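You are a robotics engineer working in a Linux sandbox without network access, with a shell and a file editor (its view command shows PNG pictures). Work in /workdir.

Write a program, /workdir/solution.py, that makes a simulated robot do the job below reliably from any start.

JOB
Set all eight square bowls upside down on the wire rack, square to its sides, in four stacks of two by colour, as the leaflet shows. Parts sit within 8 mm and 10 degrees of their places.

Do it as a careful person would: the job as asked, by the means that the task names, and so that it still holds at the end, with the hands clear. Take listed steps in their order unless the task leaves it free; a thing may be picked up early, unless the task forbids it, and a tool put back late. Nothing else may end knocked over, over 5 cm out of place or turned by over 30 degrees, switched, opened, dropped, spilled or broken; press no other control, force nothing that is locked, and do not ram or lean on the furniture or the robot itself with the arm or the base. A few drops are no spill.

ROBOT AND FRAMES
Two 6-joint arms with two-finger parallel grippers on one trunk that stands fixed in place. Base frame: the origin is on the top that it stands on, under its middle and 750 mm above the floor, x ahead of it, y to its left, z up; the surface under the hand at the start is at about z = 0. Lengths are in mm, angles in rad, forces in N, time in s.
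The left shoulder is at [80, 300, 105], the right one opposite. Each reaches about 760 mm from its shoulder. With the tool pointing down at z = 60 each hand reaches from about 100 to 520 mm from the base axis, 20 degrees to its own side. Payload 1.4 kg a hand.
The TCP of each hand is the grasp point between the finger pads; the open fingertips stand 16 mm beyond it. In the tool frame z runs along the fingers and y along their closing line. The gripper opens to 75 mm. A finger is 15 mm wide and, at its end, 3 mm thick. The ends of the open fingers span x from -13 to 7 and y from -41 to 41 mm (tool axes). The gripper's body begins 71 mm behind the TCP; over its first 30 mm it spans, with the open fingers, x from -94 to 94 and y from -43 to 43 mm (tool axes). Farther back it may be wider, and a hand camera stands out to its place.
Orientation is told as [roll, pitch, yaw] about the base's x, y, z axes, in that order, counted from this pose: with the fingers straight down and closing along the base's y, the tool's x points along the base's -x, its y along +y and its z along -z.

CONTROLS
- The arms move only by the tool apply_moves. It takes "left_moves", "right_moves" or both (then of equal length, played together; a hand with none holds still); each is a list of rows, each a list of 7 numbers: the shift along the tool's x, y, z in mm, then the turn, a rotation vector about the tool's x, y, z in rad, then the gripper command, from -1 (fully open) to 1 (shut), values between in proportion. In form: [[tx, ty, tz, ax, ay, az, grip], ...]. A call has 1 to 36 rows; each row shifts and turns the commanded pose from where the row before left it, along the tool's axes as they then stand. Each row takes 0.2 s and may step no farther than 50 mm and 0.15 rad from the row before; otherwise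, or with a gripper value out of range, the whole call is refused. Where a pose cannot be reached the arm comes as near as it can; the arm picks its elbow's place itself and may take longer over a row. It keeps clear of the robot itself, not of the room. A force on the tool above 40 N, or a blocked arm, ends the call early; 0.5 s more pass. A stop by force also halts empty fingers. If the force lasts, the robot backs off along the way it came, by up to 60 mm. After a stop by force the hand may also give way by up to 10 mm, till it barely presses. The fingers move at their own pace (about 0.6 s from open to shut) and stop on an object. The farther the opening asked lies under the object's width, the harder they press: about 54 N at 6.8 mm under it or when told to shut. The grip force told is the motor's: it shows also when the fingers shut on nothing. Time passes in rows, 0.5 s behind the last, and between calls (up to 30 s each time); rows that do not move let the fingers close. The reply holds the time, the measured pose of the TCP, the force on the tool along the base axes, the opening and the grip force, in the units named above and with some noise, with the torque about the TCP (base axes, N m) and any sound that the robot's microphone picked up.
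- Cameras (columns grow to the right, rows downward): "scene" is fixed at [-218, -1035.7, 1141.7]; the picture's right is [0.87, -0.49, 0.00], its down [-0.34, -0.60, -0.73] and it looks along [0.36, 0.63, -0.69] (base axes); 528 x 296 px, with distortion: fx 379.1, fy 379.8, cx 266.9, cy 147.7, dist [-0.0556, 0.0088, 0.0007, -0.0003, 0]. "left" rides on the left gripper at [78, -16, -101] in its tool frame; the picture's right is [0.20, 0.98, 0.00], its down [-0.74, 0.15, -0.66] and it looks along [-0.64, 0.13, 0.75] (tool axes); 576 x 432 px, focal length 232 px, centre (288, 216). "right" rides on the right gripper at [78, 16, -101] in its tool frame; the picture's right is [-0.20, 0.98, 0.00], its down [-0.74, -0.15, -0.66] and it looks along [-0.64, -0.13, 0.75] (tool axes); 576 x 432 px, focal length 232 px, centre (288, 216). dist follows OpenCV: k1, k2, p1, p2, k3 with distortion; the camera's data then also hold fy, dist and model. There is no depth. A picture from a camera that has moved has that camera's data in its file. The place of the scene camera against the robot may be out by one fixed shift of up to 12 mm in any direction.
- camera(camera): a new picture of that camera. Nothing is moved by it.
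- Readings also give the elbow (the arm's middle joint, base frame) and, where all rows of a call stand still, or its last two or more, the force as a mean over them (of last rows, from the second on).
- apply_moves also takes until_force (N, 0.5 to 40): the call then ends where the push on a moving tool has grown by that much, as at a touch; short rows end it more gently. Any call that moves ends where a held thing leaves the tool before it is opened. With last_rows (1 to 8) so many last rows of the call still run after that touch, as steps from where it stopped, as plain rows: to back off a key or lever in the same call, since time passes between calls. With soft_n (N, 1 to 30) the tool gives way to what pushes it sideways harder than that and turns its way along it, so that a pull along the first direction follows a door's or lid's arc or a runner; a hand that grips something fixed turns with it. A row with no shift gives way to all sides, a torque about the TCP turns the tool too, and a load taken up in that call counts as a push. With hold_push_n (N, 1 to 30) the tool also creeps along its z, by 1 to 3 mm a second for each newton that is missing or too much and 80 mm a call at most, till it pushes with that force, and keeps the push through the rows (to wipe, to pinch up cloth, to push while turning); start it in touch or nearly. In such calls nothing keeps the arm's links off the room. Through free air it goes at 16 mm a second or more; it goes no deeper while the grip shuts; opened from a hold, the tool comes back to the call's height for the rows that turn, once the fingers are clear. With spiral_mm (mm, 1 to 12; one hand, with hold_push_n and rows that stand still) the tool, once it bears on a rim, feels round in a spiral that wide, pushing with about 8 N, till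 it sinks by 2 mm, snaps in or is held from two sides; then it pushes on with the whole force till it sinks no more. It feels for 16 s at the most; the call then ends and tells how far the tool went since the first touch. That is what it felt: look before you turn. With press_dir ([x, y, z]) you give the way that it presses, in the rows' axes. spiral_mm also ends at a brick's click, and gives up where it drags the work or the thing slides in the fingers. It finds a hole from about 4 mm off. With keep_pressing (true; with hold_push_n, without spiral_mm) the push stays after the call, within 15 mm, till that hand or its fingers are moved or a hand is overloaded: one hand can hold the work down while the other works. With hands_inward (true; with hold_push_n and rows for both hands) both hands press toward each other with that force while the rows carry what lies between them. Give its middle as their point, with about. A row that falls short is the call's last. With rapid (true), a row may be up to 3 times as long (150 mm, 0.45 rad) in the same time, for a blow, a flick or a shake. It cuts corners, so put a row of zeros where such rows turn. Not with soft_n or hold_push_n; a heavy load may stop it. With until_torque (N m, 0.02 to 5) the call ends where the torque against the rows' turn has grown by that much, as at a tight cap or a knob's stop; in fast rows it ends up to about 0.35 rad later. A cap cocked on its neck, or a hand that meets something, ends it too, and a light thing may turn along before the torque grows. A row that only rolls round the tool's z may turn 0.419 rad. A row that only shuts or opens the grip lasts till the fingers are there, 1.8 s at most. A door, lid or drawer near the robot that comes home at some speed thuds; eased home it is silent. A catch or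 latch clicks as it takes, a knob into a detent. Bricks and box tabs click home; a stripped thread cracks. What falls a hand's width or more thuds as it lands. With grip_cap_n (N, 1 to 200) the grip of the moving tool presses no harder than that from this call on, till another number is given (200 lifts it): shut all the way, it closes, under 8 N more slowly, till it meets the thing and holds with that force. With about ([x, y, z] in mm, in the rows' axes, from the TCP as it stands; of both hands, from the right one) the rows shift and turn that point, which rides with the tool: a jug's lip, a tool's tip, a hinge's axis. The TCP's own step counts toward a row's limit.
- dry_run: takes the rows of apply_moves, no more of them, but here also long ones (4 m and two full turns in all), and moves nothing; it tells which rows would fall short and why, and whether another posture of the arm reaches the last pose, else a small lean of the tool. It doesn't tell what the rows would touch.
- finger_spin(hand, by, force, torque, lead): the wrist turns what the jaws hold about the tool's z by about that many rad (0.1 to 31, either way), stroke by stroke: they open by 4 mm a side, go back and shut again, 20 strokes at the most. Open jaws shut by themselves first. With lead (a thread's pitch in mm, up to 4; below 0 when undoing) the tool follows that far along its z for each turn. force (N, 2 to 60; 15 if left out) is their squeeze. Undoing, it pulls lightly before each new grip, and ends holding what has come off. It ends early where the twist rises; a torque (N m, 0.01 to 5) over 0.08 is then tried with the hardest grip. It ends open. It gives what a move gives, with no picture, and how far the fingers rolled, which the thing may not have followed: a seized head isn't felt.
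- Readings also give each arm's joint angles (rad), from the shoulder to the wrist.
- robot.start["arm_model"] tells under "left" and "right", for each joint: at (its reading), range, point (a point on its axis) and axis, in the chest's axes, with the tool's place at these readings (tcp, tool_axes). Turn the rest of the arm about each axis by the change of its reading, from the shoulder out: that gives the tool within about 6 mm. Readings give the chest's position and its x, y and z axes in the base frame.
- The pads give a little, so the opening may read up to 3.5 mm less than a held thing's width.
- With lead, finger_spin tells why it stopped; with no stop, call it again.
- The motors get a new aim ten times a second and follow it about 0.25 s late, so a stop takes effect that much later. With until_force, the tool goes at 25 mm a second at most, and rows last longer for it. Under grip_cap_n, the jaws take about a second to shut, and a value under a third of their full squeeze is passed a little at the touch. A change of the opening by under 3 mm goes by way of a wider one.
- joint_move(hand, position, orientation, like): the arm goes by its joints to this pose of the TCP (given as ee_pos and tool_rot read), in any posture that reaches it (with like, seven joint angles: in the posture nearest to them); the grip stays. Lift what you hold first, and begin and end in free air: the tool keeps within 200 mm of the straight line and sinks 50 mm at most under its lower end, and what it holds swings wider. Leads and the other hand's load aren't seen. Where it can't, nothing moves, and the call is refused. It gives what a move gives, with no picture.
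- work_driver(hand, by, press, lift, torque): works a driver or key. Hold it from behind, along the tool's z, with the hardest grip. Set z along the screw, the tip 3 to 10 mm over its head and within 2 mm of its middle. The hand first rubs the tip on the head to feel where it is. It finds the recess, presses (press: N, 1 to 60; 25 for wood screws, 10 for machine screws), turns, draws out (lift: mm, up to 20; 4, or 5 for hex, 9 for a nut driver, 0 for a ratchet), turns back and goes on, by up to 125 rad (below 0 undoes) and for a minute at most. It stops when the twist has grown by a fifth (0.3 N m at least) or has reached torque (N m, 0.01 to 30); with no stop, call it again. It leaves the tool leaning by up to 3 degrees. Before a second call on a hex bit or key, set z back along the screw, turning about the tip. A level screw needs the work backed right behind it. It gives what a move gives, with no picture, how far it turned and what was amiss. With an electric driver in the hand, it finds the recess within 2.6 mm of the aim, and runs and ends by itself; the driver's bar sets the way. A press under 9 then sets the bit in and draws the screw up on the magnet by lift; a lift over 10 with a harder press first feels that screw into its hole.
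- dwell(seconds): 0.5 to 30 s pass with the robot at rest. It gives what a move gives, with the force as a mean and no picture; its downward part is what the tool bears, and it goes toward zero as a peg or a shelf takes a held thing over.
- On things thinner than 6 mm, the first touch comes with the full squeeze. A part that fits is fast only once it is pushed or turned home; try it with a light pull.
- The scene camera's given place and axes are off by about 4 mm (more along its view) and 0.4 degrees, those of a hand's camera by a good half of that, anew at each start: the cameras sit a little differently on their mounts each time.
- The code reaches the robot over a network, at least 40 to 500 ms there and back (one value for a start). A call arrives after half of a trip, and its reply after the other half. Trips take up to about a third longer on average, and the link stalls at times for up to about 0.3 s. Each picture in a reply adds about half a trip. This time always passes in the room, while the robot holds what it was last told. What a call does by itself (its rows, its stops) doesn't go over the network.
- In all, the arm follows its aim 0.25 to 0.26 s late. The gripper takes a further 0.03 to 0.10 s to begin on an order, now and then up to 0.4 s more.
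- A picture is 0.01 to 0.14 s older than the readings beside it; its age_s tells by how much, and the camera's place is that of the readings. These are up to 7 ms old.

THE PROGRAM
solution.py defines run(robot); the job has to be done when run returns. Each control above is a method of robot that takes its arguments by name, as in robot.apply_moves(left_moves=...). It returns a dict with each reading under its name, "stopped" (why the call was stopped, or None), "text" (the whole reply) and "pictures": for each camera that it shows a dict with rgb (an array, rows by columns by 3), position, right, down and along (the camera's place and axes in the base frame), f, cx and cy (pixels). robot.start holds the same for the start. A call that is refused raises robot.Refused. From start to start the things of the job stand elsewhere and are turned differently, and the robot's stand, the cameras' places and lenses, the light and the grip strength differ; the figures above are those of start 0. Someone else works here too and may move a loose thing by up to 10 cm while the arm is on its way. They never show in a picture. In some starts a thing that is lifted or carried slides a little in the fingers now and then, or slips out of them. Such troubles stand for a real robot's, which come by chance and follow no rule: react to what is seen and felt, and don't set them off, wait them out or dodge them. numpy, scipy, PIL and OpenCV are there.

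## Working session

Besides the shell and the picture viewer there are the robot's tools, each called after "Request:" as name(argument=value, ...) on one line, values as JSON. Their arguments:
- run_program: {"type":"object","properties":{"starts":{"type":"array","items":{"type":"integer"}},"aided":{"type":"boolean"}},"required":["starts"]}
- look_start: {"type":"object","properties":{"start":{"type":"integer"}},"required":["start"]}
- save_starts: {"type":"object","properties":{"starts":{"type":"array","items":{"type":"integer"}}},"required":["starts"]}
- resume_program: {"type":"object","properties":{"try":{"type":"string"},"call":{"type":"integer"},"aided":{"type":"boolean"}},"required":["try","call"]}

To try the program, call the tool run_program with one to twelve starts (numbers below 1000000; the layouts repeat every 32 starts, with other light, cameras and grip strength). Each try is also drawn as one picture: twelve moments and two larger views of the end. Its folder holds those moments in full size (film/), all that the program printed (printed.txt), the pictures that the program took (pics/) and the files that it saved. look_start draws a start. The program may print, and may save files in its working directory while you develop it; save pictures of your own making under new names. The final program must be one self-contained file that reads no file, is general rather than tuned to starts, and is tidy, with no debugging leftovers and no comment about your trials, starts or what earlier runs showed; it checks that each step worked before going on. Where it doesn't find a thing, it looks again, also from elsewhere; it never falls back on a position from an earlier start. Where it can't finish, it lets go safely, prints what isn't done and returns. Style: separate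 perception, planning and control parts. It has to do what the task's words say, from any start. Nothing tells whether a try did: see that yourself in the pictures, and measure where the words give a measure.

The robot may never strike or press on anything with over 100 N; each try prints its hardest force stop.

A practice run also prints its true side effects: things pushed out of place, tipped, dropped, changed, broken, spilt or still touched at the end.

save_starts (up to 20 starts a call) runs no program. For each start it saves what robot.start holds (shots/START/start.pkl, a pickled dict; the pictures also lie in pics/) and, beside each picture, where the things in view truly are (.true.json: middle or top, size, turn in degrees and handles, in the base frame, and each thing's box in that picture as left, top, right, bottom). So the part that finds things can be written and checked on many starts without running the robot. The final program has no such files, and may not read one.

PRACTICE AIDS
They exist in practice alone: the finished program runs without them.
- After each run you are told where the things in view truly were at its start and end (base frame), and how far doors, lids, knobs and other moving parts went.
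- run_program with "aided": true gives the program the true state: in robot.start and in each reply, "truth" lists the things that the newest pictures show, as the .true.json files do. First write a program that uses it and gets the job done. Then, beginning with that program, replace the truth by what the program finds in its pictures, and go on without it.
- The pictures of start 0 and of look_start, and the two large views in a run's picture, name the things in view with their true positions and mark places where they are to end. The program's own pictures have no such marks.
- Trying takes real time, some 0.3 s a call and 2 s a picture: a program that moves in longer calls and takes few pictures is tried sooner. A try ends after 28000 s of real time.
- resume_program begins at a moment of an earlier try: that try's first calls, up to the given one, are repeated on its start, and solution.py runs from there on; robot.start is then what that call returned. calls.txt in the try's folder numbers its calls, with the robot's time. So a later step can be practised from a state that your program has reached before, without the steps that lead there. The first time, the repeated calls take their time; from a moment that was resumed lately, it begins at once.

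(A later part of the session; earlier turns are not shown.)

```bash
cd /workdir; cat src/e2_plans.py src/g1_arm.py
```

```text
FAR, CLEAR, NEAR = 70.0, 45.0, 25.0
LOOSE = 6.0
TIPS = (0.0, 0.12, 0.24, 0.36)


class Grasp:
    """A tool's pose in a bowl's frame, the way back from there, and how far the tool tips on that way."""

    def __init__(self, by_base, tool, back, tip=0.0, flaw=0.0):
        self.by_base, self.tool, self.back, self.tip = by_base, tool, np.asarray(back, float), tip
        self.flaw = flaw + 0.5 * tip
        self.opening, self.closing = (WIDE_OPEN, 67.0) if by_base else (36.0, 0.0)
        self.held = self.at(3.5 if by_base else 0.0)

    def at(self, gap):
        gap = np.asarray(gap, float)
        return frame(pos=gap[..., None] * self.back) @ self.tool @ turn(y=-self.tip * np.maximum(gap, 0) / FAR)

    @property
    def way(self):
        return self.at([0, NEAR, CLEAR, FAR])

    def holds(self, width):
        return 69 < width < 74.6 if self.by_base else 1.2 < width < 9

    def firm(self, width):
        """The base tapers, so a wide grip on it can slide farther. A wide pinch has slid into the wall's bend."""
        return self.holds(width) and (width > 72.6 if self.by_base else width < 4.5)


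def as_held(bowl, way=None):
    """The grasp as it is now seen on a held bowl, with its own or another's way back."""
    way = way or bowl.grasp
    return Grasp(bowl.grasp.by_base, inverse(bowl.local), way.back, way.tip)


def withdrawal(tool):
    """The poses by which opened fingers leave a wall that they pinched: straight back, then back and up."""
    return [tool @ shift(z=-40), shift(z=25) @ tool @ shift(z=-85)]


def wall_grasps():
    """Pinches of a wall just under the rim, with the fingers along its slope."""
    grasps = []
    for quarter, side, slant in itertools.product(QUARTERS, (0, np.pi), (0.1, -0.25, -0.6)):
        wall = quarter @ shift(0, 44.5, 18) @ turn(x=-0.3)
        tool = wall @ frame(TOOL_DOWN) @ turn(z=side) @ turn(y=slant)
        grasps.append(Grasp(False, tool, wall[:3, 2], flaw=0.04 * side + 0.15 * (slant > 0)))
    return grasps


def base_grasps(slant=0.7, depth=16.5):
    """Grips across the base, with the tips as far up the wall as the open fingers go. The slant gives the reach."""
    tool = shift(z=depth - BOWL_HEIGHT / 2) @ turn(y=-slant) @ shift(-4, 0, -15)
    return [Grasp(True, quarter @ tool, (0, 0, -1), tip) for quarter in QUARTERS for tip in TIPS]


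WALL_GRASPS, BASE_GRASPS = wall_grasps(), base_grasps()


class Planner:
    """Chooses what to do next, and the poses to do it in."""

    def __init__(self, world):
        self.world = world
        self.random = np.random.default_rng(0)

    def placer(self, bowl):
        """The arm that reaches this bowl's stack."""
        return self.world.limbs["left" if STACKS[bowl.colour][1] > 0 else "right"]

    def place(self, colour, layer):
        return self.world.rack @ resting(*STACKS[colour], DECK + layer * NESTING, 0.0, False)

    def misfit(self, bowl, layer):
        """How far a bowl is off its place in that layer; up to 1 is well within what the job allows."""
        place = self.place(bowl.colour, layer)
        step = step_between(place, alike(bowl.pose, place))
        return max(np.linalg.norm(step[:3]) / 5.5, abs(step[2]) / (NESTING / 2), np.linalg.norm(step[3:]) / 0.12)

    def stack(self, colour):
        """The bowls that sit in their places in one stack, from the bottom up."""
        bowls = sorted((b for b in self.world.bowls if b.colour == colour and self.world.on_rack(b)),
                       key=lambda b: b.pose[2, 3])
        stack = []
        for bowl in bowls:
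            bowl.placed = self.misfit(bowl, len(stack)) < (1.3 if bowl.placed else 1.0)
            if bowl.placed:
                stack.append(bowl)
        return stack

    def undone(self):
        return [(colour, layer) for colour, layer in ORDER if len(self.stack(colour)) <= layer]

    def usable(self, colour):
        return [bowl for bowl in self.world.bowls if bowl.colour == colour and not bowl.given_up]

    def due(self):
        """The colour of the leaflet's next step for which there is a bowl."""
        return next((colour for colour, layer in self.undone() if len(self.usable(colour)) > layer), None)

    def astray(self):
        """The bowls that lie on the rack out of place, the highest first."""
        bowls = [b for b in self.world.bowls if self.world.on_rack(b) and b not in self.stack(b.colour)]
        return sorted(bowls, key=lambda b: -b.pose[2, 3])

    def is_next(self, bowl):
        return self.due() == bowl.colour and not self.astray()

    def seat(self, bowl):
        """Where a held bowl is to come to rest: on the lower one of its stack, or just clear of its neighbours."""
        stack = self.stack(bowl.colour)
        if stack:
            return shift(z=NESTING) @ stack[-1].levelled(DECK)
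        x, y = STACKS[bowl.colour]
        return self.world.rack @ resting(1.035 * x, y, DECK, 0.0, False)

    def route(self, limb, start, goal):
        """Postures that take an arm and its load to a goal, above all that lies on the table."""
        bowl = self.world.held_by(limb)
        space = Space(self.world, limb, hand_load(limb, limb.width, bowl and bowl.local), floor=BOWL_HEIGHT + 5)
        for _ in range(3):
            path, lack = space.route(start, goal, self.random)
            if lack < 18:
                return path
        raise NoWay(f"the {limb.name} arm has no free way")

    def gap_to_other(self, limb, joints, others):
        """For postures of an arm, their distance from the other arm in any of its postures."""
        other = self.world.other(limb)
        balls = limb.model.balls(joints, hand_load(limb, WIDE_OPEN))
        busy, sizes = other.model.balls(np.atleast_2d(others), hand_load(other, WIDE_OPEN))
        return gap_between(balls, (busy.reshape(-1, 3), np.tile(sizes, len(busy))))

    def rest(self, limb, clear_of):
        """A folded posture, swung aside as far as the other arm's postures call for."""
        rests = RESTS[limb.name]
        return rests[np.argmax(np.minimum(self.gap_to_other(limb, rests, clear_of), 70))]

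    def viewpoint(self, limb, target, distance, slope, unlike=(), clear_of=None):
        """A posture in which the camera sees a target from about so far and so steeply, unlike those given."""
        count, random = 5000, self.random
        far = distance * random.uniform(0.85, 1.25, count)
        steep = np.clip(slope + random.uniform(-0.3, 0.3, count), 0, np.pi / 2)
        sights = shift(*target) @ turn(z=random.uniform(-np.pi, np.pi, count)) @ turn(y=np.pi / 2 + steep) \
            @ turn(z=random.uniform(-np.pi, np.pi, count)) @ shift(z=-far)
        joints = limb.model.joints(sights @ turn(x=-0.42) @ inverse(limb.mount))
        keep = limb.model.slack(joints) > 0.12
        joints, sights, far, steep = joints[keep], sights[keep], far[keep], steep[keep]
        space = Space(self.world, limb, hand_load(limb, WIDE_OPEN), floor=BOWL_HEIGHT + 5)
        room = space.room(joints)
        if clear_of is not None:
            room = np.minimum(room, self.gap_to_other(limb, joints, clear_of) - 70)
        rays = target + np.linspace(0.25, 0.9, 6)[:, None] * (sights[:, None, :3, 3] - target)
        blocked = np.maximum(25 - space.distance(rays).min(axis=-1), 0)
        cost = 3 * np.abs(far / distance - 1) + 3 * np.abs(steep - slope) + 0.03 * blocked \
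            + 0.25 * np.abs(joints - limb.joints).max(axis=-1) + 0.05 * np.maximum(45 - room, 0) + 99 * (room < 25)
        if len(unlike):
            cost -= 1.5 * np.minimum(np.linalg.norm(joints[:, None] - np.array(unlike), axis=-1).min(axis=-1), 1.5)
        if not len(cost) or cost.min() > 50:
            raise NoWay(f"the {limb.name} hand finds no place to look from")
        return joints[cost.argmin()]

    def rack_viewpoint(self, limb, unlike=(), clear_of=None):
        return self.viewpoint(limb, carry(self.world.rack_guess, (0, 0, DECK)), 320, 0.87, unlike, clear_of)

    def spots_to_search(self, points):
        """Spots all over the table and the rack, those near the points first."""
        spots = np.vstack([lattice(np.arange(130, 620, 120), np.arange(-600, 601, 120), [BOWL_HEIGHT / 2]),
                           carry(self.world.rack, lattice((-50, 50), (-90, 90), [DECK + BOWL_HEIGHT / 2]))])
        return spots[np.argsort(np.linalg.norm(spots[:, None] - np.array(points), axis=-1).min(axis=1))]

    def nested(self, pose):
        """The bowls that one at this pose lies in or on so closely that fingers fit round both."""
        return [bowl for bowl in self.world.bowls if apart(bowl.pose, pose)[0] < 2.5 * NESTING]

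    def grasp_merits(self, limb, bowl, poses, ignoring=()):
        """The grasps that suit a bowl lying at these poses, and their merits for each pose."""
        grasps = WALL_GRASPS if poses[0, 2, 2] > -0.2 else BASE_GRASPS
        space = Space(self.world, limb, hand_load(limb, grasps[0].opening), [bowl, *self.nested(poses[0]), *ignoring])
        merits = space.ease(poses[:, None, None] @ np.array([grasp.way for grasp in grasps]))
        return grasps, merits - np.array([grasp.flaw for grasp in grasps])

    def picks(self, bowl, ignoring=()):
        """The merits of the arms and grasps that could take up a bowl."""
        placer = self.placer(bowl)
        best = self.world.other(placer) if bowl.mouth_up else placer
        options = {}
        for limb in self.world.limbs.values():
            grasps, merits = self.grasp_merits(limb, bowl, bowl.pose[None], [self.world.other(limb), *ignoring])
            for grasp, merit in zip(grasps, merits[0]):
                if merit > -1:
                    glare = max((bowl.pose @ grasp.tool @ limb.mount)[0, 2], 0)
                    options[limb, grasp] = merit + 0.6 * (limb is best) - 0.1 * glare - 0.4 * bowl.tried.count(grasp)
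        return options

    def pick(self, bowl):
        options = self.picks(bowl)
        return max(options, key=options.get)

    def wanted(self):
        """The bowls to take up next: those that are astray on the rack, else those that are due."""
        return self.astray() or [b for b in self.usable(self.due()) if not self.world.on_rack(b)]

    def next_bowl(self):
        """The wanted bowl that is easiest to take, else one that is in its way; None if there is none."""
        world, wanted = self.world, self.wanted()
        merits = {bowl: max(self.picks(bowl).values(), default=-9) for bowl in wanted if bowl in world.uncovered()}
        if max(merits.values(), default=-9) > -9:
            return max(merits, key=merits.get)
        near = sorted((b for b in world.uncovered() if b not in wanted), key=lambda b: apart(b.pose, wanted[0].pose)[0])
        for bowl in near:
            if (world.covers(bowl, wanted[0]) or self.picks(wanted[0], [bowl])) and self.picks(bowl):
                return bowl
        return None

    def crowding(self, pose, bowl):
        """Whether another bowl lies too near a pose on the table."""
        return any(apart(other.pose, pose)[0] < 112 for other in self.world.bowls if other is not bowl)

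    def ways_down(self, limb, grasp, poses):
        """The ways in which a bowl held so could be set down, and their merits for each of these poses."""
        ways = [Grasp(grasp.by_base, grasp.tool, (0, 0, np.sign(poses[0, 2, 2])), tip) for tip in TIPS]
        ignoring = [self.world.other(limb), self.world.held_by(self.world.other(limb)), *self.nested(poses[0])]
        space = Space(self.world, limb, hand_load(limb, grasp.opening), ignoring)
        merits = space.ease(poses[:, None, None] @ np.array([way.way for way in ways]), 0.0)
        return ways, merits - np.array([way.flaw for way in ways])

    def way_to_seat(self, limb, grasp, seats):
        """Of a seat's like poses the one that suits the hand, and the way down to it."""
        ways, merits = self.ways_down(limb, grasp, seats)
        if merits.max() < -1:
            raise NoWay(f"the {limb.name} hand cannot reach the stack")
        seat, way = np.unravel_index(merits.argmax(), merits.shape)
        return seats[seat], ways[way]

    def spot(self, limb, bowl):
        """A free pose on the table, and the way down to it, from where the arm that needs the bowl can take it."""
        placer, mouth_up = self.placer(bowl), not bowl.grasp.by_base
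        taker = self.world.other(placer) if mouth_up else placer
        x, y, yaw = self.random.uniform((90, -520, -np.pi), (560, 520, np.pi), (6000, 3)).T
        space = Space(self.world, limb, None, [self.world.other(limb)])
        free = np.minimum(space.distance(np.c_[x, y, 0 * x + 30]), np.hypot(x - limb.model.base[0], y - limb.model.base[1]) - 70)
        poses = resting(x, y, 0.0, yaw, mouth_up)[free > 72]
        free = free[free > 72]
        for height in (0, 12, 35):
            ways, merits = self.ways_down(limb, as_held(bowl), shift(z=height) @ poses)
            if np.sum(merits.max(axis=1) > -1) > 20:
                break
        first = np.minimum(merits.max(axis=1), 0.8) + np.minimum(free, 110) / 80 \
            - np.linalg.norm(poses[:, :3, 3] - taker.model.base, axis=1) / 1500
        chosen = np.argsort(-first)[:120]
        second = self.grasp_merits(taker, bowl, poses[chosen], [self.world.other(taker)])[1].max(axis=1)
        best = chosen[np.argmax(first[chosen] + 1.5 * second)]
        if merits[best].max() < -1:
            raise Setback(f"there is no spot to set the {bowl.colour} bowl down")
        return shift(z=height) @ poses[best], ways[merits[best].argmax()]

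    def hand_over(self, giver, bowl):
        """Where a pinched bowl changes hands: just above its seat, as low and flat as the arms allow.

        Gives that pose, the seat and the other hand's grasp.
        """
        taker, random = self.world.other(giver), self.random
        grasps = [grasp for grasp in BASE_GRASPS if not grasp.tip]
        held, reaching = np.array([grasp.held for grasp in grasps]), np.array([grasp.at([0, FAR]) for grasp in grasps])
        seats = self.seat(bowl) @ QUARTERS
        giving = Space(self.world, giver, hand_load(giver, bowl.grasp.opening), [taker])
        taking = Space(self.world, taker, hand_load(taker, WIDE_OPEN), [giver, bowl, *self.nested(seats[0])])
        choices = np.argwhere(np.array([self.ways_down(taker, g, seats)[1].max(axis=1) for g in grasps]).T > -1)
        if not len(choices):
            raise NoWay(f"the {taker.name} hand cannot reach the {bowl.colour} stack")

        def turning(steps, chosen, shares):
            """The bowl's poses on its way to just above the seat, which it reaches at a share of 0."""
            steps, ends = shares[:, None] * steps[:, None], seats[chosen[:, 0], None] @ shift(z=-NEAR)
            rots = Rotation.from_rotvec(steps[..., 3:].reshape(-1, 3)).as_matrix().reshape(len(steps), -1, 3, 3)
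            return frame(rots @ ends[..., :3, :3], ends[..., :3, 3] + steps[..., :3])

        def costs(steps, chosen):
            poses = turning(steps, chosen, np.array([1.0, 0.7, 0.4, 0.0]))
            pinch = poses[:, 0] @ inverse(bowl.local)
            gives = giver.model.joints(np.stack([pinch, *withdrawal(pinch), shift(z=CLEAR) @ pinch], 1))
            takes = taker.model.joints(np.concatenate([poses[:, :1] @ reaching[chosen[:, 1]],
                                                       poses[:, 1:] @ held[chosen[:, 1], None]], 1))
            slack = np.minimum(giver.model.slack(gives).min(axis=1), taker.model.slack(takes).min(axis=1))
            cost, ok = 500 - 50 * slack, np.flatnonzero(slack > 0.05)[:600]
            poses, gives, takes, steps = poses[ok], gives[ok], takes[ok], steps[ok]
            rims = BOWL_SHAPE[-64::4] @ np.swapaxes(poses[..., :3, :3], -1, -2) + poses[..., None, :3, 3]
            pinching, withdrawn = (giver.model.balls(gives[:, k], giving.on_hand) for k in (0, 2))
            rooms = [giving.room(gives).min(axis=1) - 17, taking.room(takes[:, :4]).min(axis=1) - 12,
                     (giving.distance(rims[:, :3]).min(axis=-1) - [16, 10, 7]).min(axis=1),
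                     gap_between(taker.model.balls(takes[:, 0], taking.on_hand), pinching) - 5,
                     gap_between(taker.model.balls(takes[:, 4], taking.on_hand), withdrawn) - 15,
                     ball_distance(rims.reshape(len(ok), 64, 3), *withdrawn).min(axis=1) - 12,
                     100 * (slack[ok] - 0.13)]
            cost[ok] = np.linalg.norm(steps[:, :3], axis=1) / 15 + 1.5 * np.linalg.norm(steps[:, 3:], axis=1) \
                + 4 * np.arccos(-poses[:, 0, 2, 2]) + 0.5 * np.maximum(-poses[:, 0, 0, 2], 0) \
                + (np.minimum(rooms, 0) ** 2).sum(axis=0) / 8
            return cost

        steps = random.uniform((-60, -50, 0, -1.4, -1.4, -0.9), (30, 50, 170, 1.4, 1.4, 0.9), (12000, 6))
        chosen = random.choice(choices, len(steps))
        for width in (1.0, 1.0, 0.7, 0.5, 0.4, 0.3, 0.2, 0.1, 0.0):
            cost = costs(steps, chosen)
            top = np.resize(np.argsort(cost)[:20], 300)
            jitter = width * random.standard_normal((300, 6)) * [15, 15, 15, 0.15, 0.15, 0.15]
            jitter[:20] = 0
            steps, chosen = steps[top] + jitter, chosen[top]
        if cost.min() > 25:
            raise NoWay(f"the hands cannot pass the {bowl.colour} bowl between them")
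        return turning(steps[:1], chosen[:1], np.ones(1))[0, 0], seats[chosen[0, 0]], grasps[chosen[0, 1]]
# ----------------------------------------------------------------------------
# Control
# ----------------------------------------------------------------------------

SLOW, BRISK = 0.4, 1.5
SPEEDING_UP = 0.45


def straight(limb, *goals):
    """Postures that take a tool along straight lines."""
    shares = np.linspace(0, 1, 7)[1:, None]
    lines = [stepped(a, shares * step_between(a, b)) for a, b in zip((limb.tool, *goals), goals)]
    path = limb.model.joints(np.concatenate(lines))
    if np.isnan(path).any() or limb.model.slack(path[-1]) < -0.02:
        raise Setback(f"the {limb.name} arm cannot reach that far")
    return path


def timed(limb, path, paces, wait=0):
    """A posture for each row: after so many still rows through a path, each stretch at its pace, easing in and out."""
    path = np.vstack([limb.joints, path])
    fine = np.vstack([np.linspace(a, b, 6, endpoint=False) for a, b in zip(path, path[1:])] + [path[-1]])
    lengths = efforts(limb.told.pose(fine)) + 1e-6
    marks = np.r_[0, np.cumsum(lengths)]
    limits = np.r_[0, np.repeat(np.broadcast_to(paces, len(path) - 1), 6)[:-1], 0]
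    speeds = np.sqrt((limits ** 2 + 2 * SPEEDING_UP * np.abs(marks[:, None] - marks)).min(axis=1))
    times = np.r_[0, np.cumsum(2 * lengths / (speeds[1:] + speeds[:-1]))]
    ticks = np.r_[np.zeros(wait), np.linspace(0, times[-1], int(times[-1]) + 2)[1:]]
    return np.array([np.interp(ticks, times, joint) for joint in fine.T]).T


class Drive:
    """Moves the arms. The command leads the joints by their sag and play, so that they arrive in spite of both."""

    PLAY = np.array([3, 4, 8, 7, 5, 4]) * 1e-3
    MOST_ROWS = 36

    def __init__(self, robot, world):
        self.robot, self.world = robot, world
        self.commands = {}
        self.sags = {limb: np.zeros(6) for limb in world.limbs.values()}
        self.openings = {limb: WIDE_OPEN for limb in world.limbs.values()}

    def call(self, control, **arguments):
        """Calls a control. After any mishap the commanded poses count as unknown."""
        commands, self.commands = self.commands, {}
        try:
            reply = getattr(self.robot, control)(**arguments)
        except self.robot.Refused as refusal:
            raise Setback(f"a move was refused: {refusal}") from None
        for limb in self.world.limbs.values():
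            limb.note(reply)
            if f"({limb.name} hand): the held thing left" in reply["text"]:
                self.world.drop(limb)
        if reply["stopped"]:
            raise Setback(reply["stopped"])
        if "out of reach" not in reply["text"]:
            self.commands = commands

    def command(self, limb):
        """The commanded posture, from which rows count. If it is not known, a move to where the hand is sets it."""
        if limb not in self.commands:
            joints = np.clip(limb.joints + self.sags[limb], limb.told.low + 0.005, limb.told.high - 0.005)
            pose = limb.told.pose(joints)
            rot = pose[:3, :3] @ TOOL_DOWN
            yaw = np.arctan2(rot[1, 0], rot[0, 0])
            rest = turn(z=-yaw)[:3, :3] @ rot
            angles = [np.arctan2(-rest[1, 2], rest[1, 1]), np.arctan2(-rest[2, 0], rest[0, 0]), yaw]
            try:
                self.call("joint_move", hand=limb.name, position=pose[:3, 3].tolist(),
                          orientation=[float(angle) for angle in angles], like=limb.angles)
            except Setback as setback:
                print(setback)
                joints = limb.joints
            self.commands[limb] = joints
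        return self.commands[limb]

    def row(self, limb, step):
        return step.tolist() + [1 - 2 * self.openings[limb] / WIDE_OPEN]

    def play(self, commands):
        """Commands the postures of one arm or both, each a row."""
        for first in range(0, max(map(len, commands.values())), self.MOST_ROWS):
            moves, ends, rapid = {}, {}, False
            for limb, postures in commands.items():
                postures = np.clip(postures[first:][:self.MOST_ROWS], limb.told.low + 0.005, limb.told.high - 0.005)
                poses = limb.told.pose(np.vstack([self.command(limb), postures]))
                moves[limb.name + "_moves"] = [self.row(limb, step) for step in step_between(poses[:-1], poses[1:])]
                ends[limb], rapid = postures[-1], rapid or bool(efforts(poses).max() > 1.3)
            self.commands.update(ends)
            self.call("apply_moves", **moves, rapid=rapid)
            for limb, end in ends.items():
                if np.abs(end - limb.joints).max() > 0.15:
                    self.commands = {}
                    raise Setback(f"the {limb.name} arm did not follow")

    def steer(self, paths):
        """Brings the joints of one arm or both to postures, each a row, and learns how they sag at the last."""
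        commands, headings = {}, {}
        count = max(map(len, paths.values()))
        for limb, path in paths.items():
            lead, heading = self.command(limb) - limb.joints, np.zeros(6)
            commands[limb], last = [], limb.joints
            for posture in np.pad(path, ((0, count - len(path)), (0, 0)), "edge"):
                heading = np.where(np.abs(posture - last) > 3e-4, np.sign(posture - last), heading)
                commands[limb].append(posture + np.where(heading == 0, lead, self.sags[limb] + self.PLAY * heading))
                headings[limb], last = heading, posture
        self.play(commands)
        for limb, heading in headings.items():
            if limb in self.commands:
                sag = np.clip(self.commands[limb] - limb.joints - self.PLAY * heading, -0.03, 0.03)
                self.sags[limb] = np.where(heading == 0, self.sags[limb], sag)

    def follow(self, limb, path, paces=BRISK):
        self.command(limb)
        self.steer({limb: timed(limb, path, paces)})

    def glide(self, limb, *goals):
        self.follow(limb, straight(limb, *goals), SLOW)

    def settle(self, limb, goal, within, tries=3):
        """Works a tool up to a pose near by."""
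        for _ in range(tries):
            if max(apart(limb.tool, goal)) > within:
                self.steer({limb: limb.model.joints(goal)[None]})

    def press(self, limb, goal):
        """Glides till something may stop the tool, which is then not taken for sag."""
        sag = self.sags[limb]
        self.glide(limb, goal)
        self.sags[limb] = sag

    def relax(self, *limbs):
        """Eases the commands back to where the arms are, so that they no longer strain against anything."""
        self.play({limb: np.linspace(self.command(limb), limb.joints + self.sags[limb], 4)[1:] for limb in limbs})

    def grip(self, limb, opening):
        if opening != self.openings[limb]:
            self.openings[limb] = opening
            self.call("apply_moves", **{limb.name + "_moves": [self.row(limb, np.zeros(6))]})

    def part(self, giver, opening, away, taker, goal):
        """In one go, one hand opens and draws away, and the other moves on as soon as it is free."""
        paths = {giver: timed(giver, straight(giver, *away), BRISK, wait=1),
                 taker: timed(taker, straight(taker, goal), BRISK, wait=4)}
        self.openings[giver] = opening
        self.steer(paths)
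```

```bash
cd /workdir; cat src/c5_world.py src/c6_world.py
```

```text
SIGHT = 580.0


class Limb:
    """What is known of one arm: its kinematics as told and as calibrated, its posture and its camera."""

    def __init__(self, start, name):
        self.name = name
        self.told = self.model = Kinematics(start, name)
        self.note(start)
        view = View(start["pictures"][name])
        self.white = view.white
        self.told_mount = inverse(self.tool) @ view.pose
        self.mount = find_camera_mount(view, self.tool, self.width)

    def note(self, reading):
        rot = Rotation.from_euler("xyz", reading[self.name + "_tool_rot"]).as_matrix() @ TOOL_DOWN
        self.joints = self.told.joints(frame(rot, reading[self.name + "_ee_pos"]))
        self.width = reading[self.name + "_grip_width"]
        self.angles = reading[self.name + "_joint angles"]

    @property
    def tool(self):
        return self.model.pose(self.joints)

    def bodies(self):
        """The arm and its hand as convex bodies in the base frame; the hand's come first."""
        spokes = unit(lattice((-1, 0, 1), (-1, 0, 1), (-1, 0, 1)))
        balls = zip(*self.model.balls(self.joints, wrist_balls(self.name)))
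        tool = self.tool
        return [carry(tool, body) for body in hand_bodies(self.width)] + [m + r * spokes for m, r in balls]


class Calibration:
    """The errors of both arms and the rack's place, estimated together from sightings of the rack."""

    ARM = np.r_[np.radians([2.0] * 6), [6.0] * 3, np.radians([0.5] * 3), [1.0] * 3, np.radians([0.3] * 3)]
    RACK = np.array([25.0, 25.0, 0.1])
    CREEP = np.r_[0.02 * ARM, 0.02 * ARM, 0.3, 0.3, 0.001]

    def __init__(self):
        self.state = np.zeros(39)
        self.doubt = np.diag(np.r_[self.ARM, self.ARM, self.RACK] ** 2)

    @staticmethod
    def arm(limb, state):
        return limb.told.corrected(state[18 * HANDS.index(limb.name):][:18])

    @staticmethod
    def rack(state):
        return shift(*state[36:38]) @ turn(z=state[38])

    def move_rack(self, pose):
        """Forgets where the rack was, and takes it to be near that pose."""
        self.state[36:] = *pose[:2, 3], np.arctan2(pose[1, 0], pose[0, 0])
        self.doubt[36:], self.doubt[:, 36:] = 0, 0
        self.doubt[36:, 36:] = np.diag(self.RACK ** 2)

    def expect(self, limb, state):
        """The rack's pose in a hand's camera, and its slopes by the state."""
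        poses = np.array([inverse(self.arm(limb, s).pose(limb.joints) @ limb.mount) @ self.rack(s)
                          for s in np.vstack([state, state + 1e-4 * np.eye(len(state))])])
        return poses[0], step_between(poses[0], poses[1:]).T / 1e-4

    def update(self, limb, seen, noise):
        """An iterated Kalman step for one sighting."""
        state, before = self.state, self.doubt + np.diag(self.CREEP ** 2)
        for _ in range(3):
            expected, slopes = self.expect(limb, state)
            gain = before @ slopes.T @ np.linalg.inv(slopes @ before @ slopes.T + noise)
            state = self.state + gain @ (step_between(expected, seen) + slopes @ (state - self.state))
        after = before - gain @ slopes @ before
        self.state, self.doubt = state, (after + after.T) / 2


class HandView(View):
    """A hand's picture, with its camera's pose as calibrated and the arms as they stood before it."""

    def __init__(self, picture, limb, other):
        super().__init__(picture, limb.white)
        limb.joints = limb.told.joints(self.pose @ inverse(limb.told_mount))
        self.limb, self.pose = limb, limb.tool @ limb.mount
        self.doubt, self.on_rack = doubt(2.0, 0.6), False
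        self.own_hand = self.covered([self.own(body) for body in limb.bodies()[:10]], 2)
        self.other_arm = [self.own(body) for body in other.bodies()]

    def own(self, points):
        """Points of the base frame in the camera's frame."""
        return carry(inverse(self.pose), points)

    def arms(self, within=np.inf):
        """Mask of the own hand, and of what is nearer than so far of the other arm."""
        near = [body for body in self.other_arm if np.linalg.norm(body.mean(axis=0)) < within]
        return self.own_hand | self.covered(near, 2)

    def ray(self, pixel):
        return self.pose[:3, :3] @ unit(self.rays(pixel))

    def in_plain_sight(self, points):
        """At which points a bowl would have been found in this picture."""
        self.hidden = cv2.dilate(self.arms(), np.ones((31, 31)))
        points = self.own(points)
        near = (points[:, 2] > 80) & (np.linalg.norm(points, axis=1) < SIGHT - 60)
        return near & self.shows(self.project(points), 45)


class Bowl:
    """A bowl. While a limb holds it, local is its pose in that tool's frame; else in the base frame."""

    def __init__(self, colour, pose, pose_doubt=None, support=None):
        self.colour, self.local, self.doubt, self.support = colour, pose, pose_doubt, support
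        self.holder = self.grasp = None
        self.sightings, self.tried = 0, []
        self.placed = self.given_up = False

    @property
    def pose(self):
        return self.local if self.holder is None else self.holder.tool @ self.local

    @property
    def middle(self):
        return self.pose[:3, 3]

    @property
    def mouth_up(self):
        return self.pose[2, 2] > 0

    @property
    def body(self):
        return carry(self.pose, BOWL_SHAPE[::4])

    def taken(self, limb, grasp):
        self.local, self.holder, self.grasp = inverse(grasp.held), limb, grasp
        self.support, self.placed, self.tried = None, False, []

    def move_to(self, pose):
        self.local = pose if self.holder is None else inverse(self.holder.tool) @ pose

    def levelled(self, support):
        """Its pose if it lay flat at that height."""
        pose = self.pose
        edge = pose[:2, np.argmin(np.abs(pose[2, :2]))]
        return alike(resting(*pose[:2, 3], support, np.arctan2(edge[1], edge[0]), self.mouth_up), pose)
class World:
    """Where the arms, the rack and the bowls are, as the hands' cameras tell."""

    CAMERA = doubt(1.0, 0.25)
    SLIDE = doubt((5, 1.5, 5), (3, 9, 3))
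    LYING = doubt((0, 0, 0.7), (0.7, 0.7, 0))
    NUDGED, SHIFTED, TUMBLED = doubt((2, 2, 0), (0, 0, 3)), doubt((15, 15, 0), (0, 0, 15)), doubt(15, 25)
    TUMBLES = np.array([turn(z=heading) @ turn(y=tilt) @ turn(z=twist) for twist in (0, np.pi / 4)
                        for tilt, count in ((0, 1), (0.7, 5), (1.6, 6), (2.5, 6), (np.pi, 1))
                        for heading in np.arange(count) * 2 * np.pi / count])

    def __init__(self, start):
        self.limbs = {name: Limb(start, name) for name in HANDS}
        self.calibration = Calibration()
        self.rack = None
        self.bowls, self.lost = [], []
        self.glimpses = collections.deque(maxlen=5)
        self.between_hands = shift(*np.mean([limb.tool[:2, 3] for limb in self.limbs.values()], axis=0))

    @property
    def rack_guess(self):
        """Where to look for the rack."""
        return self.between_hands if self.rack is None else self.rack

    def forget(self, bowl):
        self.bowls.remove(bowl)
        self.lost.append(bowl.middle)

    def drop(self, limb):
        """Notes that a hand holds nothing."""
        bowl = self.held_by(limb)
        if bowl is not None:
            print(f"the {bowl.colour} bowl has slipped from the {limb.name} hand")
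            self.forget(bowl)

    def other(self, limb):
        return self.limbs[OTHER[limb.name]]

    def held_by(self, limb):
        return next((bowl for bowl in self.bowls if bowl.holder is limb), None)

    def missing(self):
        return [colour for colour in STACKS for _ in range(2 - sum(b.colour == colour for b in self.bowls))]

    def twin(self, bowl):
        return next((other for other in self.bowls if other.colour == bowl.colour and other is not bowl), None)

    def over_deck(self, point, beyond=0.0):
        return self.rack is not None and (np.abs(carry(inverse(self.rack), point)[:2]) < RACK_HALF + beyond).all()

    def on_rack(self, bowl):
        return bowl.holder is None and bowl.middle[2] > DECK and self.over_deck(bowl.middle, 30)

    def uncovered(self):
        return [bowl for bowl in self.bowls if not any(self.covers(upper, bowl) for upper in self.bowls)]

    def covers(self, upper, lower):
        """Whether one bowl lies in or on another."""
        offset = upper.middle - lower.middle
        return upper.holder is None and offset[2] > NESTING / 2 and np.hypot(*offset[:2]) < 30 + 2 * offset[2] < 140

    def nested_under(self, bowl):
        """The bowl's twin, if the two make a stack upside down."""
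        twin = self.twin(bowl)
        if twin is None or bowl.holder or twin.holder or bowl.mouth_up:
            return None
        return twin if np.linalg.norm(carry(bowl.pose, (0, 0, NESTING)) - twin.middle) < 0.7 * NESTING else None

    def expect_rack(self, view):
        """Masks what hides the rack, and gives its expected pose in the camera's frame and the doubt of that."""
        view.hidden = view.arms() | cv2.dilate((view.likeness("any") > 0.6).astype(np.uint8), np.ones((5, 5)))
        expected, slopes = self.calibration.expect(view.limb, self.calibration.state)
        return expected, slopes @ self.calibration.doubt @ slopes.T + handed_on(view.doubt, expected)

    def note_rack(self, view, fit):
        """Calibrates on a sighting of the rack; the bowls on it go along with it."""
        calibration = self.calibration
        calibration.update(view.limb, fit.pose, fit.doubt + handed_on(self.CAMERA, fit.pose))
        rack = calibration.rack(calibration.state)
        for bowl in filter(self.on_rack, self.bowls):
            bowl.local = rack @ inverse(self.rack) @ bowl.local
        self.rack = rack
        for limb in self.limbs.values():
            limb.model = calibration.arm(limb, calibration.state)
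        view.pose, view.doubt, view.on_rack = rack @ inverse(fit.pose), self.CAMERA, True

    def sight_rack(self, view, widely=False):
        """Finds the rack where it is expected, or widely round there."""
        if self.rack is None:
            if not widely:
                return False
            self.calibration.move_rack(self.rack_guess)
        expected, known = self.expect_rack(view)
        loose = known + handed_on(doubt(3, 1), expected)
        if widely:
            x, y = lattice(range(-135, 136, 45), range(-135, 136, 45)).T
            yaw = 0.15 * np.resize([-1, 1], len(x)) * (self.rack is not None)
            guesses = inverse(view.pose) @ self.rack_guess @ shift(x, y) @ turn(z=yaw)
            fit = find_rack(view, guesses, loose + doubt((20, 20, 0), (0, 0, 6)), (36, 8))
        else:
            fit = find_rack(view, [expected], loose, (36, 8) if np.trace(known[:3, :3]) > 150 else (14, 6))
        if not fit.matched > RACK_MATCH:
            return False
        if self.rack is None or fit.surprises(expected, known):
            self.calibration.move_rack(view.pose @ fit.pose)
        self.note_rack(view, fit)
        return True

    def rack_unchanged(self, view):
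        """A quick check from close by: whether the rack and the bowls on it show where they are expected."""
        expected, known = self.expect_rack(view)
        fit = fit_rack(view, expected, known, (8,))
        if not fit.matched > RACK_MATCH or fit.surprises(expected, known):
            return False
        for bowl in filter(self.on_rack, self.bowls):
            self.hide_before(view, bowl, [self.nested_under(bowl)])
            pose = inverse(view.pose) @ bowl.pose
            if bowl_share(view, pose) > 0.3 and bowl_share(view, pose, bowl.colour) < 0.65:
                return False
        self.note_rack(view, fit)
        return True

    def hide_before(self, view, bowl, ignoring=()):
        """Masks what stands before a bowl, and bowls of its colour that would blur its outline."""
        distance = np.linalg.norm(view.own(bowl.middle))
        view.hidden = view.arms(distance + 15)
        if bowl.middle[2] < DECK and bowl.holder is None:
            view.hidden |= view.covered([view.own(carry(self.rack, lattice(*bar.T))) for bar in RACK_BARS], 1)
        own = view.covered([view.own(bowl.body)])
        for other in self.bowls:
            if other is not bowl and other not in ignoring:
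                if other.colour == bowl.colour:
                    view.hidden |= cv2.dilate(view.covered([view.own(other.body)]) & ~own, np.ones((3, 3)))
                elif np.linalg.norm(view.own(other.middle)) < distance:
                    view.hidden |= view.covered([view.own(other.body)], 2)

    def fit(self, view, bowl, pose_doubt, ignoring=(), shape=BOWL_SHAPE):
        """Fits a bowl to a picture, starting from where it is taken to be."""
        self.hide_before(view, bowl, ignoring)
        guess = inverse(view.pose) @ (bowl.pose if bowl.support is None else bowl.levelled(bowl.support))
        if bowl.holder is not view.limb:
            pose_doubt = pose_doubt + handed_on(view.doubt, guess)
        return fit_bowl(view, bowl.colour, guess, pose_doubt, shape)

    def note_bowl(self, view, bowl, fit):
        bowl.move_to(view.pose @ fit.pose)
        bowl.doubt, bowl.sightings = fit.doubt + handed_on(self.CAMERA, fit.pose), bowl.sightings + 1

    def lying_at(self, view, colour, pixel, ignoring, or_pair):
        """What best explains a patch of a colour: a bowl flat on the table or the rack, or a stack of two there."""
        ray, best = view.ray(pixel), (Fit(None, None, 0.0, 0.0), None)
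        for support in (0.0, DECK, DECK + NESTING)[:2 + or_pair]:
            distance = (support + BOWL_HEIGHT / 2 - view.pose[2, 3]) / ray[2]
            point = view.pose[:3, 3] + distance * ray
            if not 80 < distance < SIGHT or support and not self.over_deck(point):
                continue
            shape, ways_up = (PAIR_SHAPE, [False]) if support > DECK else (BOWL_SHAPE, [True, False])
            for mouth_up, yaw in itertools.product(ways_up, (0, np.pi / 6, np.pi / 3)):
                bowl = Bowl(colour, resting(*point[:2], support, yaw, mouth_up), support=support)
                fit = self.fit(view, bowl, self.LYING + self.SHIFTED, ignoring, shape)
                if fit.seen > 0.5 and fit.matched > best[0].matched and bowl_share(view, fit.pose, colour) > 0.75:
                    best = fit, support
        return best

    def pair_up(self, bowl, paired):
        """Notes that a bowl's twin lies nested under it, or that it does not."""
        twin = self.twin(bowl)
        if paired:
            if twin is None:
                twin = Bowl(bowl.colour, None)
                self.bowls.append(twin)
            twin.local, twin.doubt, twin.support = bowl.pose @ shift(z=NESTING), bowl.doubt, None
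        elif twin is not None and np.linalg.norm(twin.middle - bowl.middle) < 2 * NESTING:
            self.forget(twin)

    def track(self, view, bowl):
        """Fits a known bowl anew. Tells whether that worked, or None if the picture does not tell."""
        inner = self.nested_under(bowl)
        self.hide_before(view, bowl, [inner])
        guess = inverse(view.pose) @ bowl.pose
        if bowl_share(view, guess) < 0.5:
            return None
        bare = bowl_share(view, guess, "any") < 0.6
        known = bowl.doubt if bowl.support is None else self.LYING
        if bowl.holder is not None:
            known = handed_on(self.SLIDE, bowl.local)
        shape, paired = (BOWL_SHAPE, None) if inner is None else (PAIR_SHAPE, True)
        fit = self.fit(view, bowl, known + self.NUDGED, [inner], shape)
        if fit.matched < 0.85:
            fit = max(fit, self.fit(view, bowl, known + self.SHIFTED, [inner], shape), key=lambda f: f.matched)
        if fit.matched < 0.85 and bowl.holder is None:
            rival, support = self.lying_at(view, bowl.colour, view.project(fit.pose[:3, 3]), [bowl, inner],
                                           inner is not None or self.twin(bowl) is None)
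            if rival.matched > max(fit.matched + 0.1, 0.8):
                fit, bowl.support, paired = rival, support, support > DECK
        if fit.seen < 0.3 or fit.matched < 0.7:
            return False if bare else None
        self.note_bowl(view, bowl, fit)
        if paired is not None:
            self.pair_up(bowl, paired)
        return True

    def tumbled_at(self, colour, *glimpses):
        """A bowl in any pose that explains patches in two pictures, if their rays cross."""
        (first, ray), (second, other_ray) = glimpses
        eyes, rays = np.array([first.pose[:3, 3], second.pose[:3, 3]]), np.array([ray, other_ray])
        distances = np.linalg.lstsq(np.c_[ray, -other_ray], eyes[1] - eyes[0], rcond=None)[0]
        points = eyes + distances[:, None] * rays
        if ray @ other_ray > 0.97 or np.linalg.norm(points[0] - points[1]) > 35 \
                or not 80 < distances.min() <= distances.max() < SIGHT or not 0 < points[0, 2] < DECK + 130:
            return None
        best = 0.75, None
        for tumble in self.TUMBLES:
            bowl, matches = Bowl(colour, shift(*points.mean(axis=0)) @ tumble, self.TUMBLED), []
            for view, slack in ((first, 0), (second, 0.1), (first, 0), (second, 0)):
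                fit = self.fit(view, bowl, bowl.doubt + slack * self.TUMBLED)
                if fit.seen < 0.35 or fit.matched < 0.5 or bowl_share(view, fit.pose, colour) < 0.75:
                    break
                self.note_bowl(view, bowl, fit)
                matches.append(fit.matched)
            else:
                best = max(best, (min(matches[2:]), bowl), key=lambda option: option[0])
        return best[1]

    def candidates(self, view, colour):
        """Bowls that would explain the patches of a colour which no known bowl explains."""
        known = view.covered([view.own(bowl.body) for bowl in self.bowls if bowl.colour == colour], 2)
        pixels = find_patches(view, colour, known)
        for pixel in pixels:
            fit, support = self.lying_at(view, colour, pixel, [], self.missing().count(colour) == 2)
            if fit.seen > 0.55 and fit.matched > 0.8:
                bowl = Bowl(colour, None, support=support)
                self.note_bowl(view, bowl, fit)
                yield bowl
        rays = [ray for ray in map(view.ray, pixels) if ray[2] < -0.25][:2]
        earlier = [(old, ray) for its_colour, old, ray in self.glimpses if its_colour == colour]
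        if not any(old is view for old, _ in earlier):
            self.glimpses.extend((colour, view, ray) for ray in rays)
            for ray, glimpse in itertools.product(rays, reversed(earlier)):
                yield self.tumbled_at(colour, glimpse, (view, ray))

    def discover(self, view, colour):
        """Looks for a bowl of that colour that is not yet known, and gives it."""
        for bowl in filter(None, self.candidates(view, colour)):
            if all(np.linalg.norm(bowl.middle - other.middle) > 0.7 * NESTING for other in self.bowls):
                self.bowls.append(bowl)
                if bowl.support == DECK + NESTING:
                    self.pair_up(bowl, True)
                return bowl
        return None

    def come_to_rest(self, bowl):
        """Notes that a bowl lies flat once it was seen so twice."""
        if bowl.holder is None and bowl.support is None and bowl.sightings >= 2:
            for support in (0.0, DECK, DECK + NESTING):
                distance, angle = apart(bowl.pose, bowl.levelled(support))
                if distance < 4 and angle < 6:
                    bowl.support = support

    def sight_bowls(self, view, target=None):
        """Follows the known bowls, forgets those that are gone and looks for the missing. Gives those it saw."""
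        seen = []
        for bowl in sorted(self.bowls, key=lambda b: apart(b.pose, view.pose)[0]):
            out_of_sight = self.on_rack(bowl) and not view.on_rack or apart(bowl.pose, view.pose)[0] > SIGHT
            if bowl is not target and (bowl.holder or out_of_sight) or bowl not in self.uncovered():
                continue
            verdict = self.track(view, bowl)
            if verdict:
                seen.append(bowl)
                self.come_to_rest(bowl)
            elif verdict is not None and bowl.holder is None:
                self.forget(bowl)
        for colour in self.missing():
            if colour in self.missing() and (bowl := self.discover(view, colour)):
                seen.append(bowl)
        return seen
```

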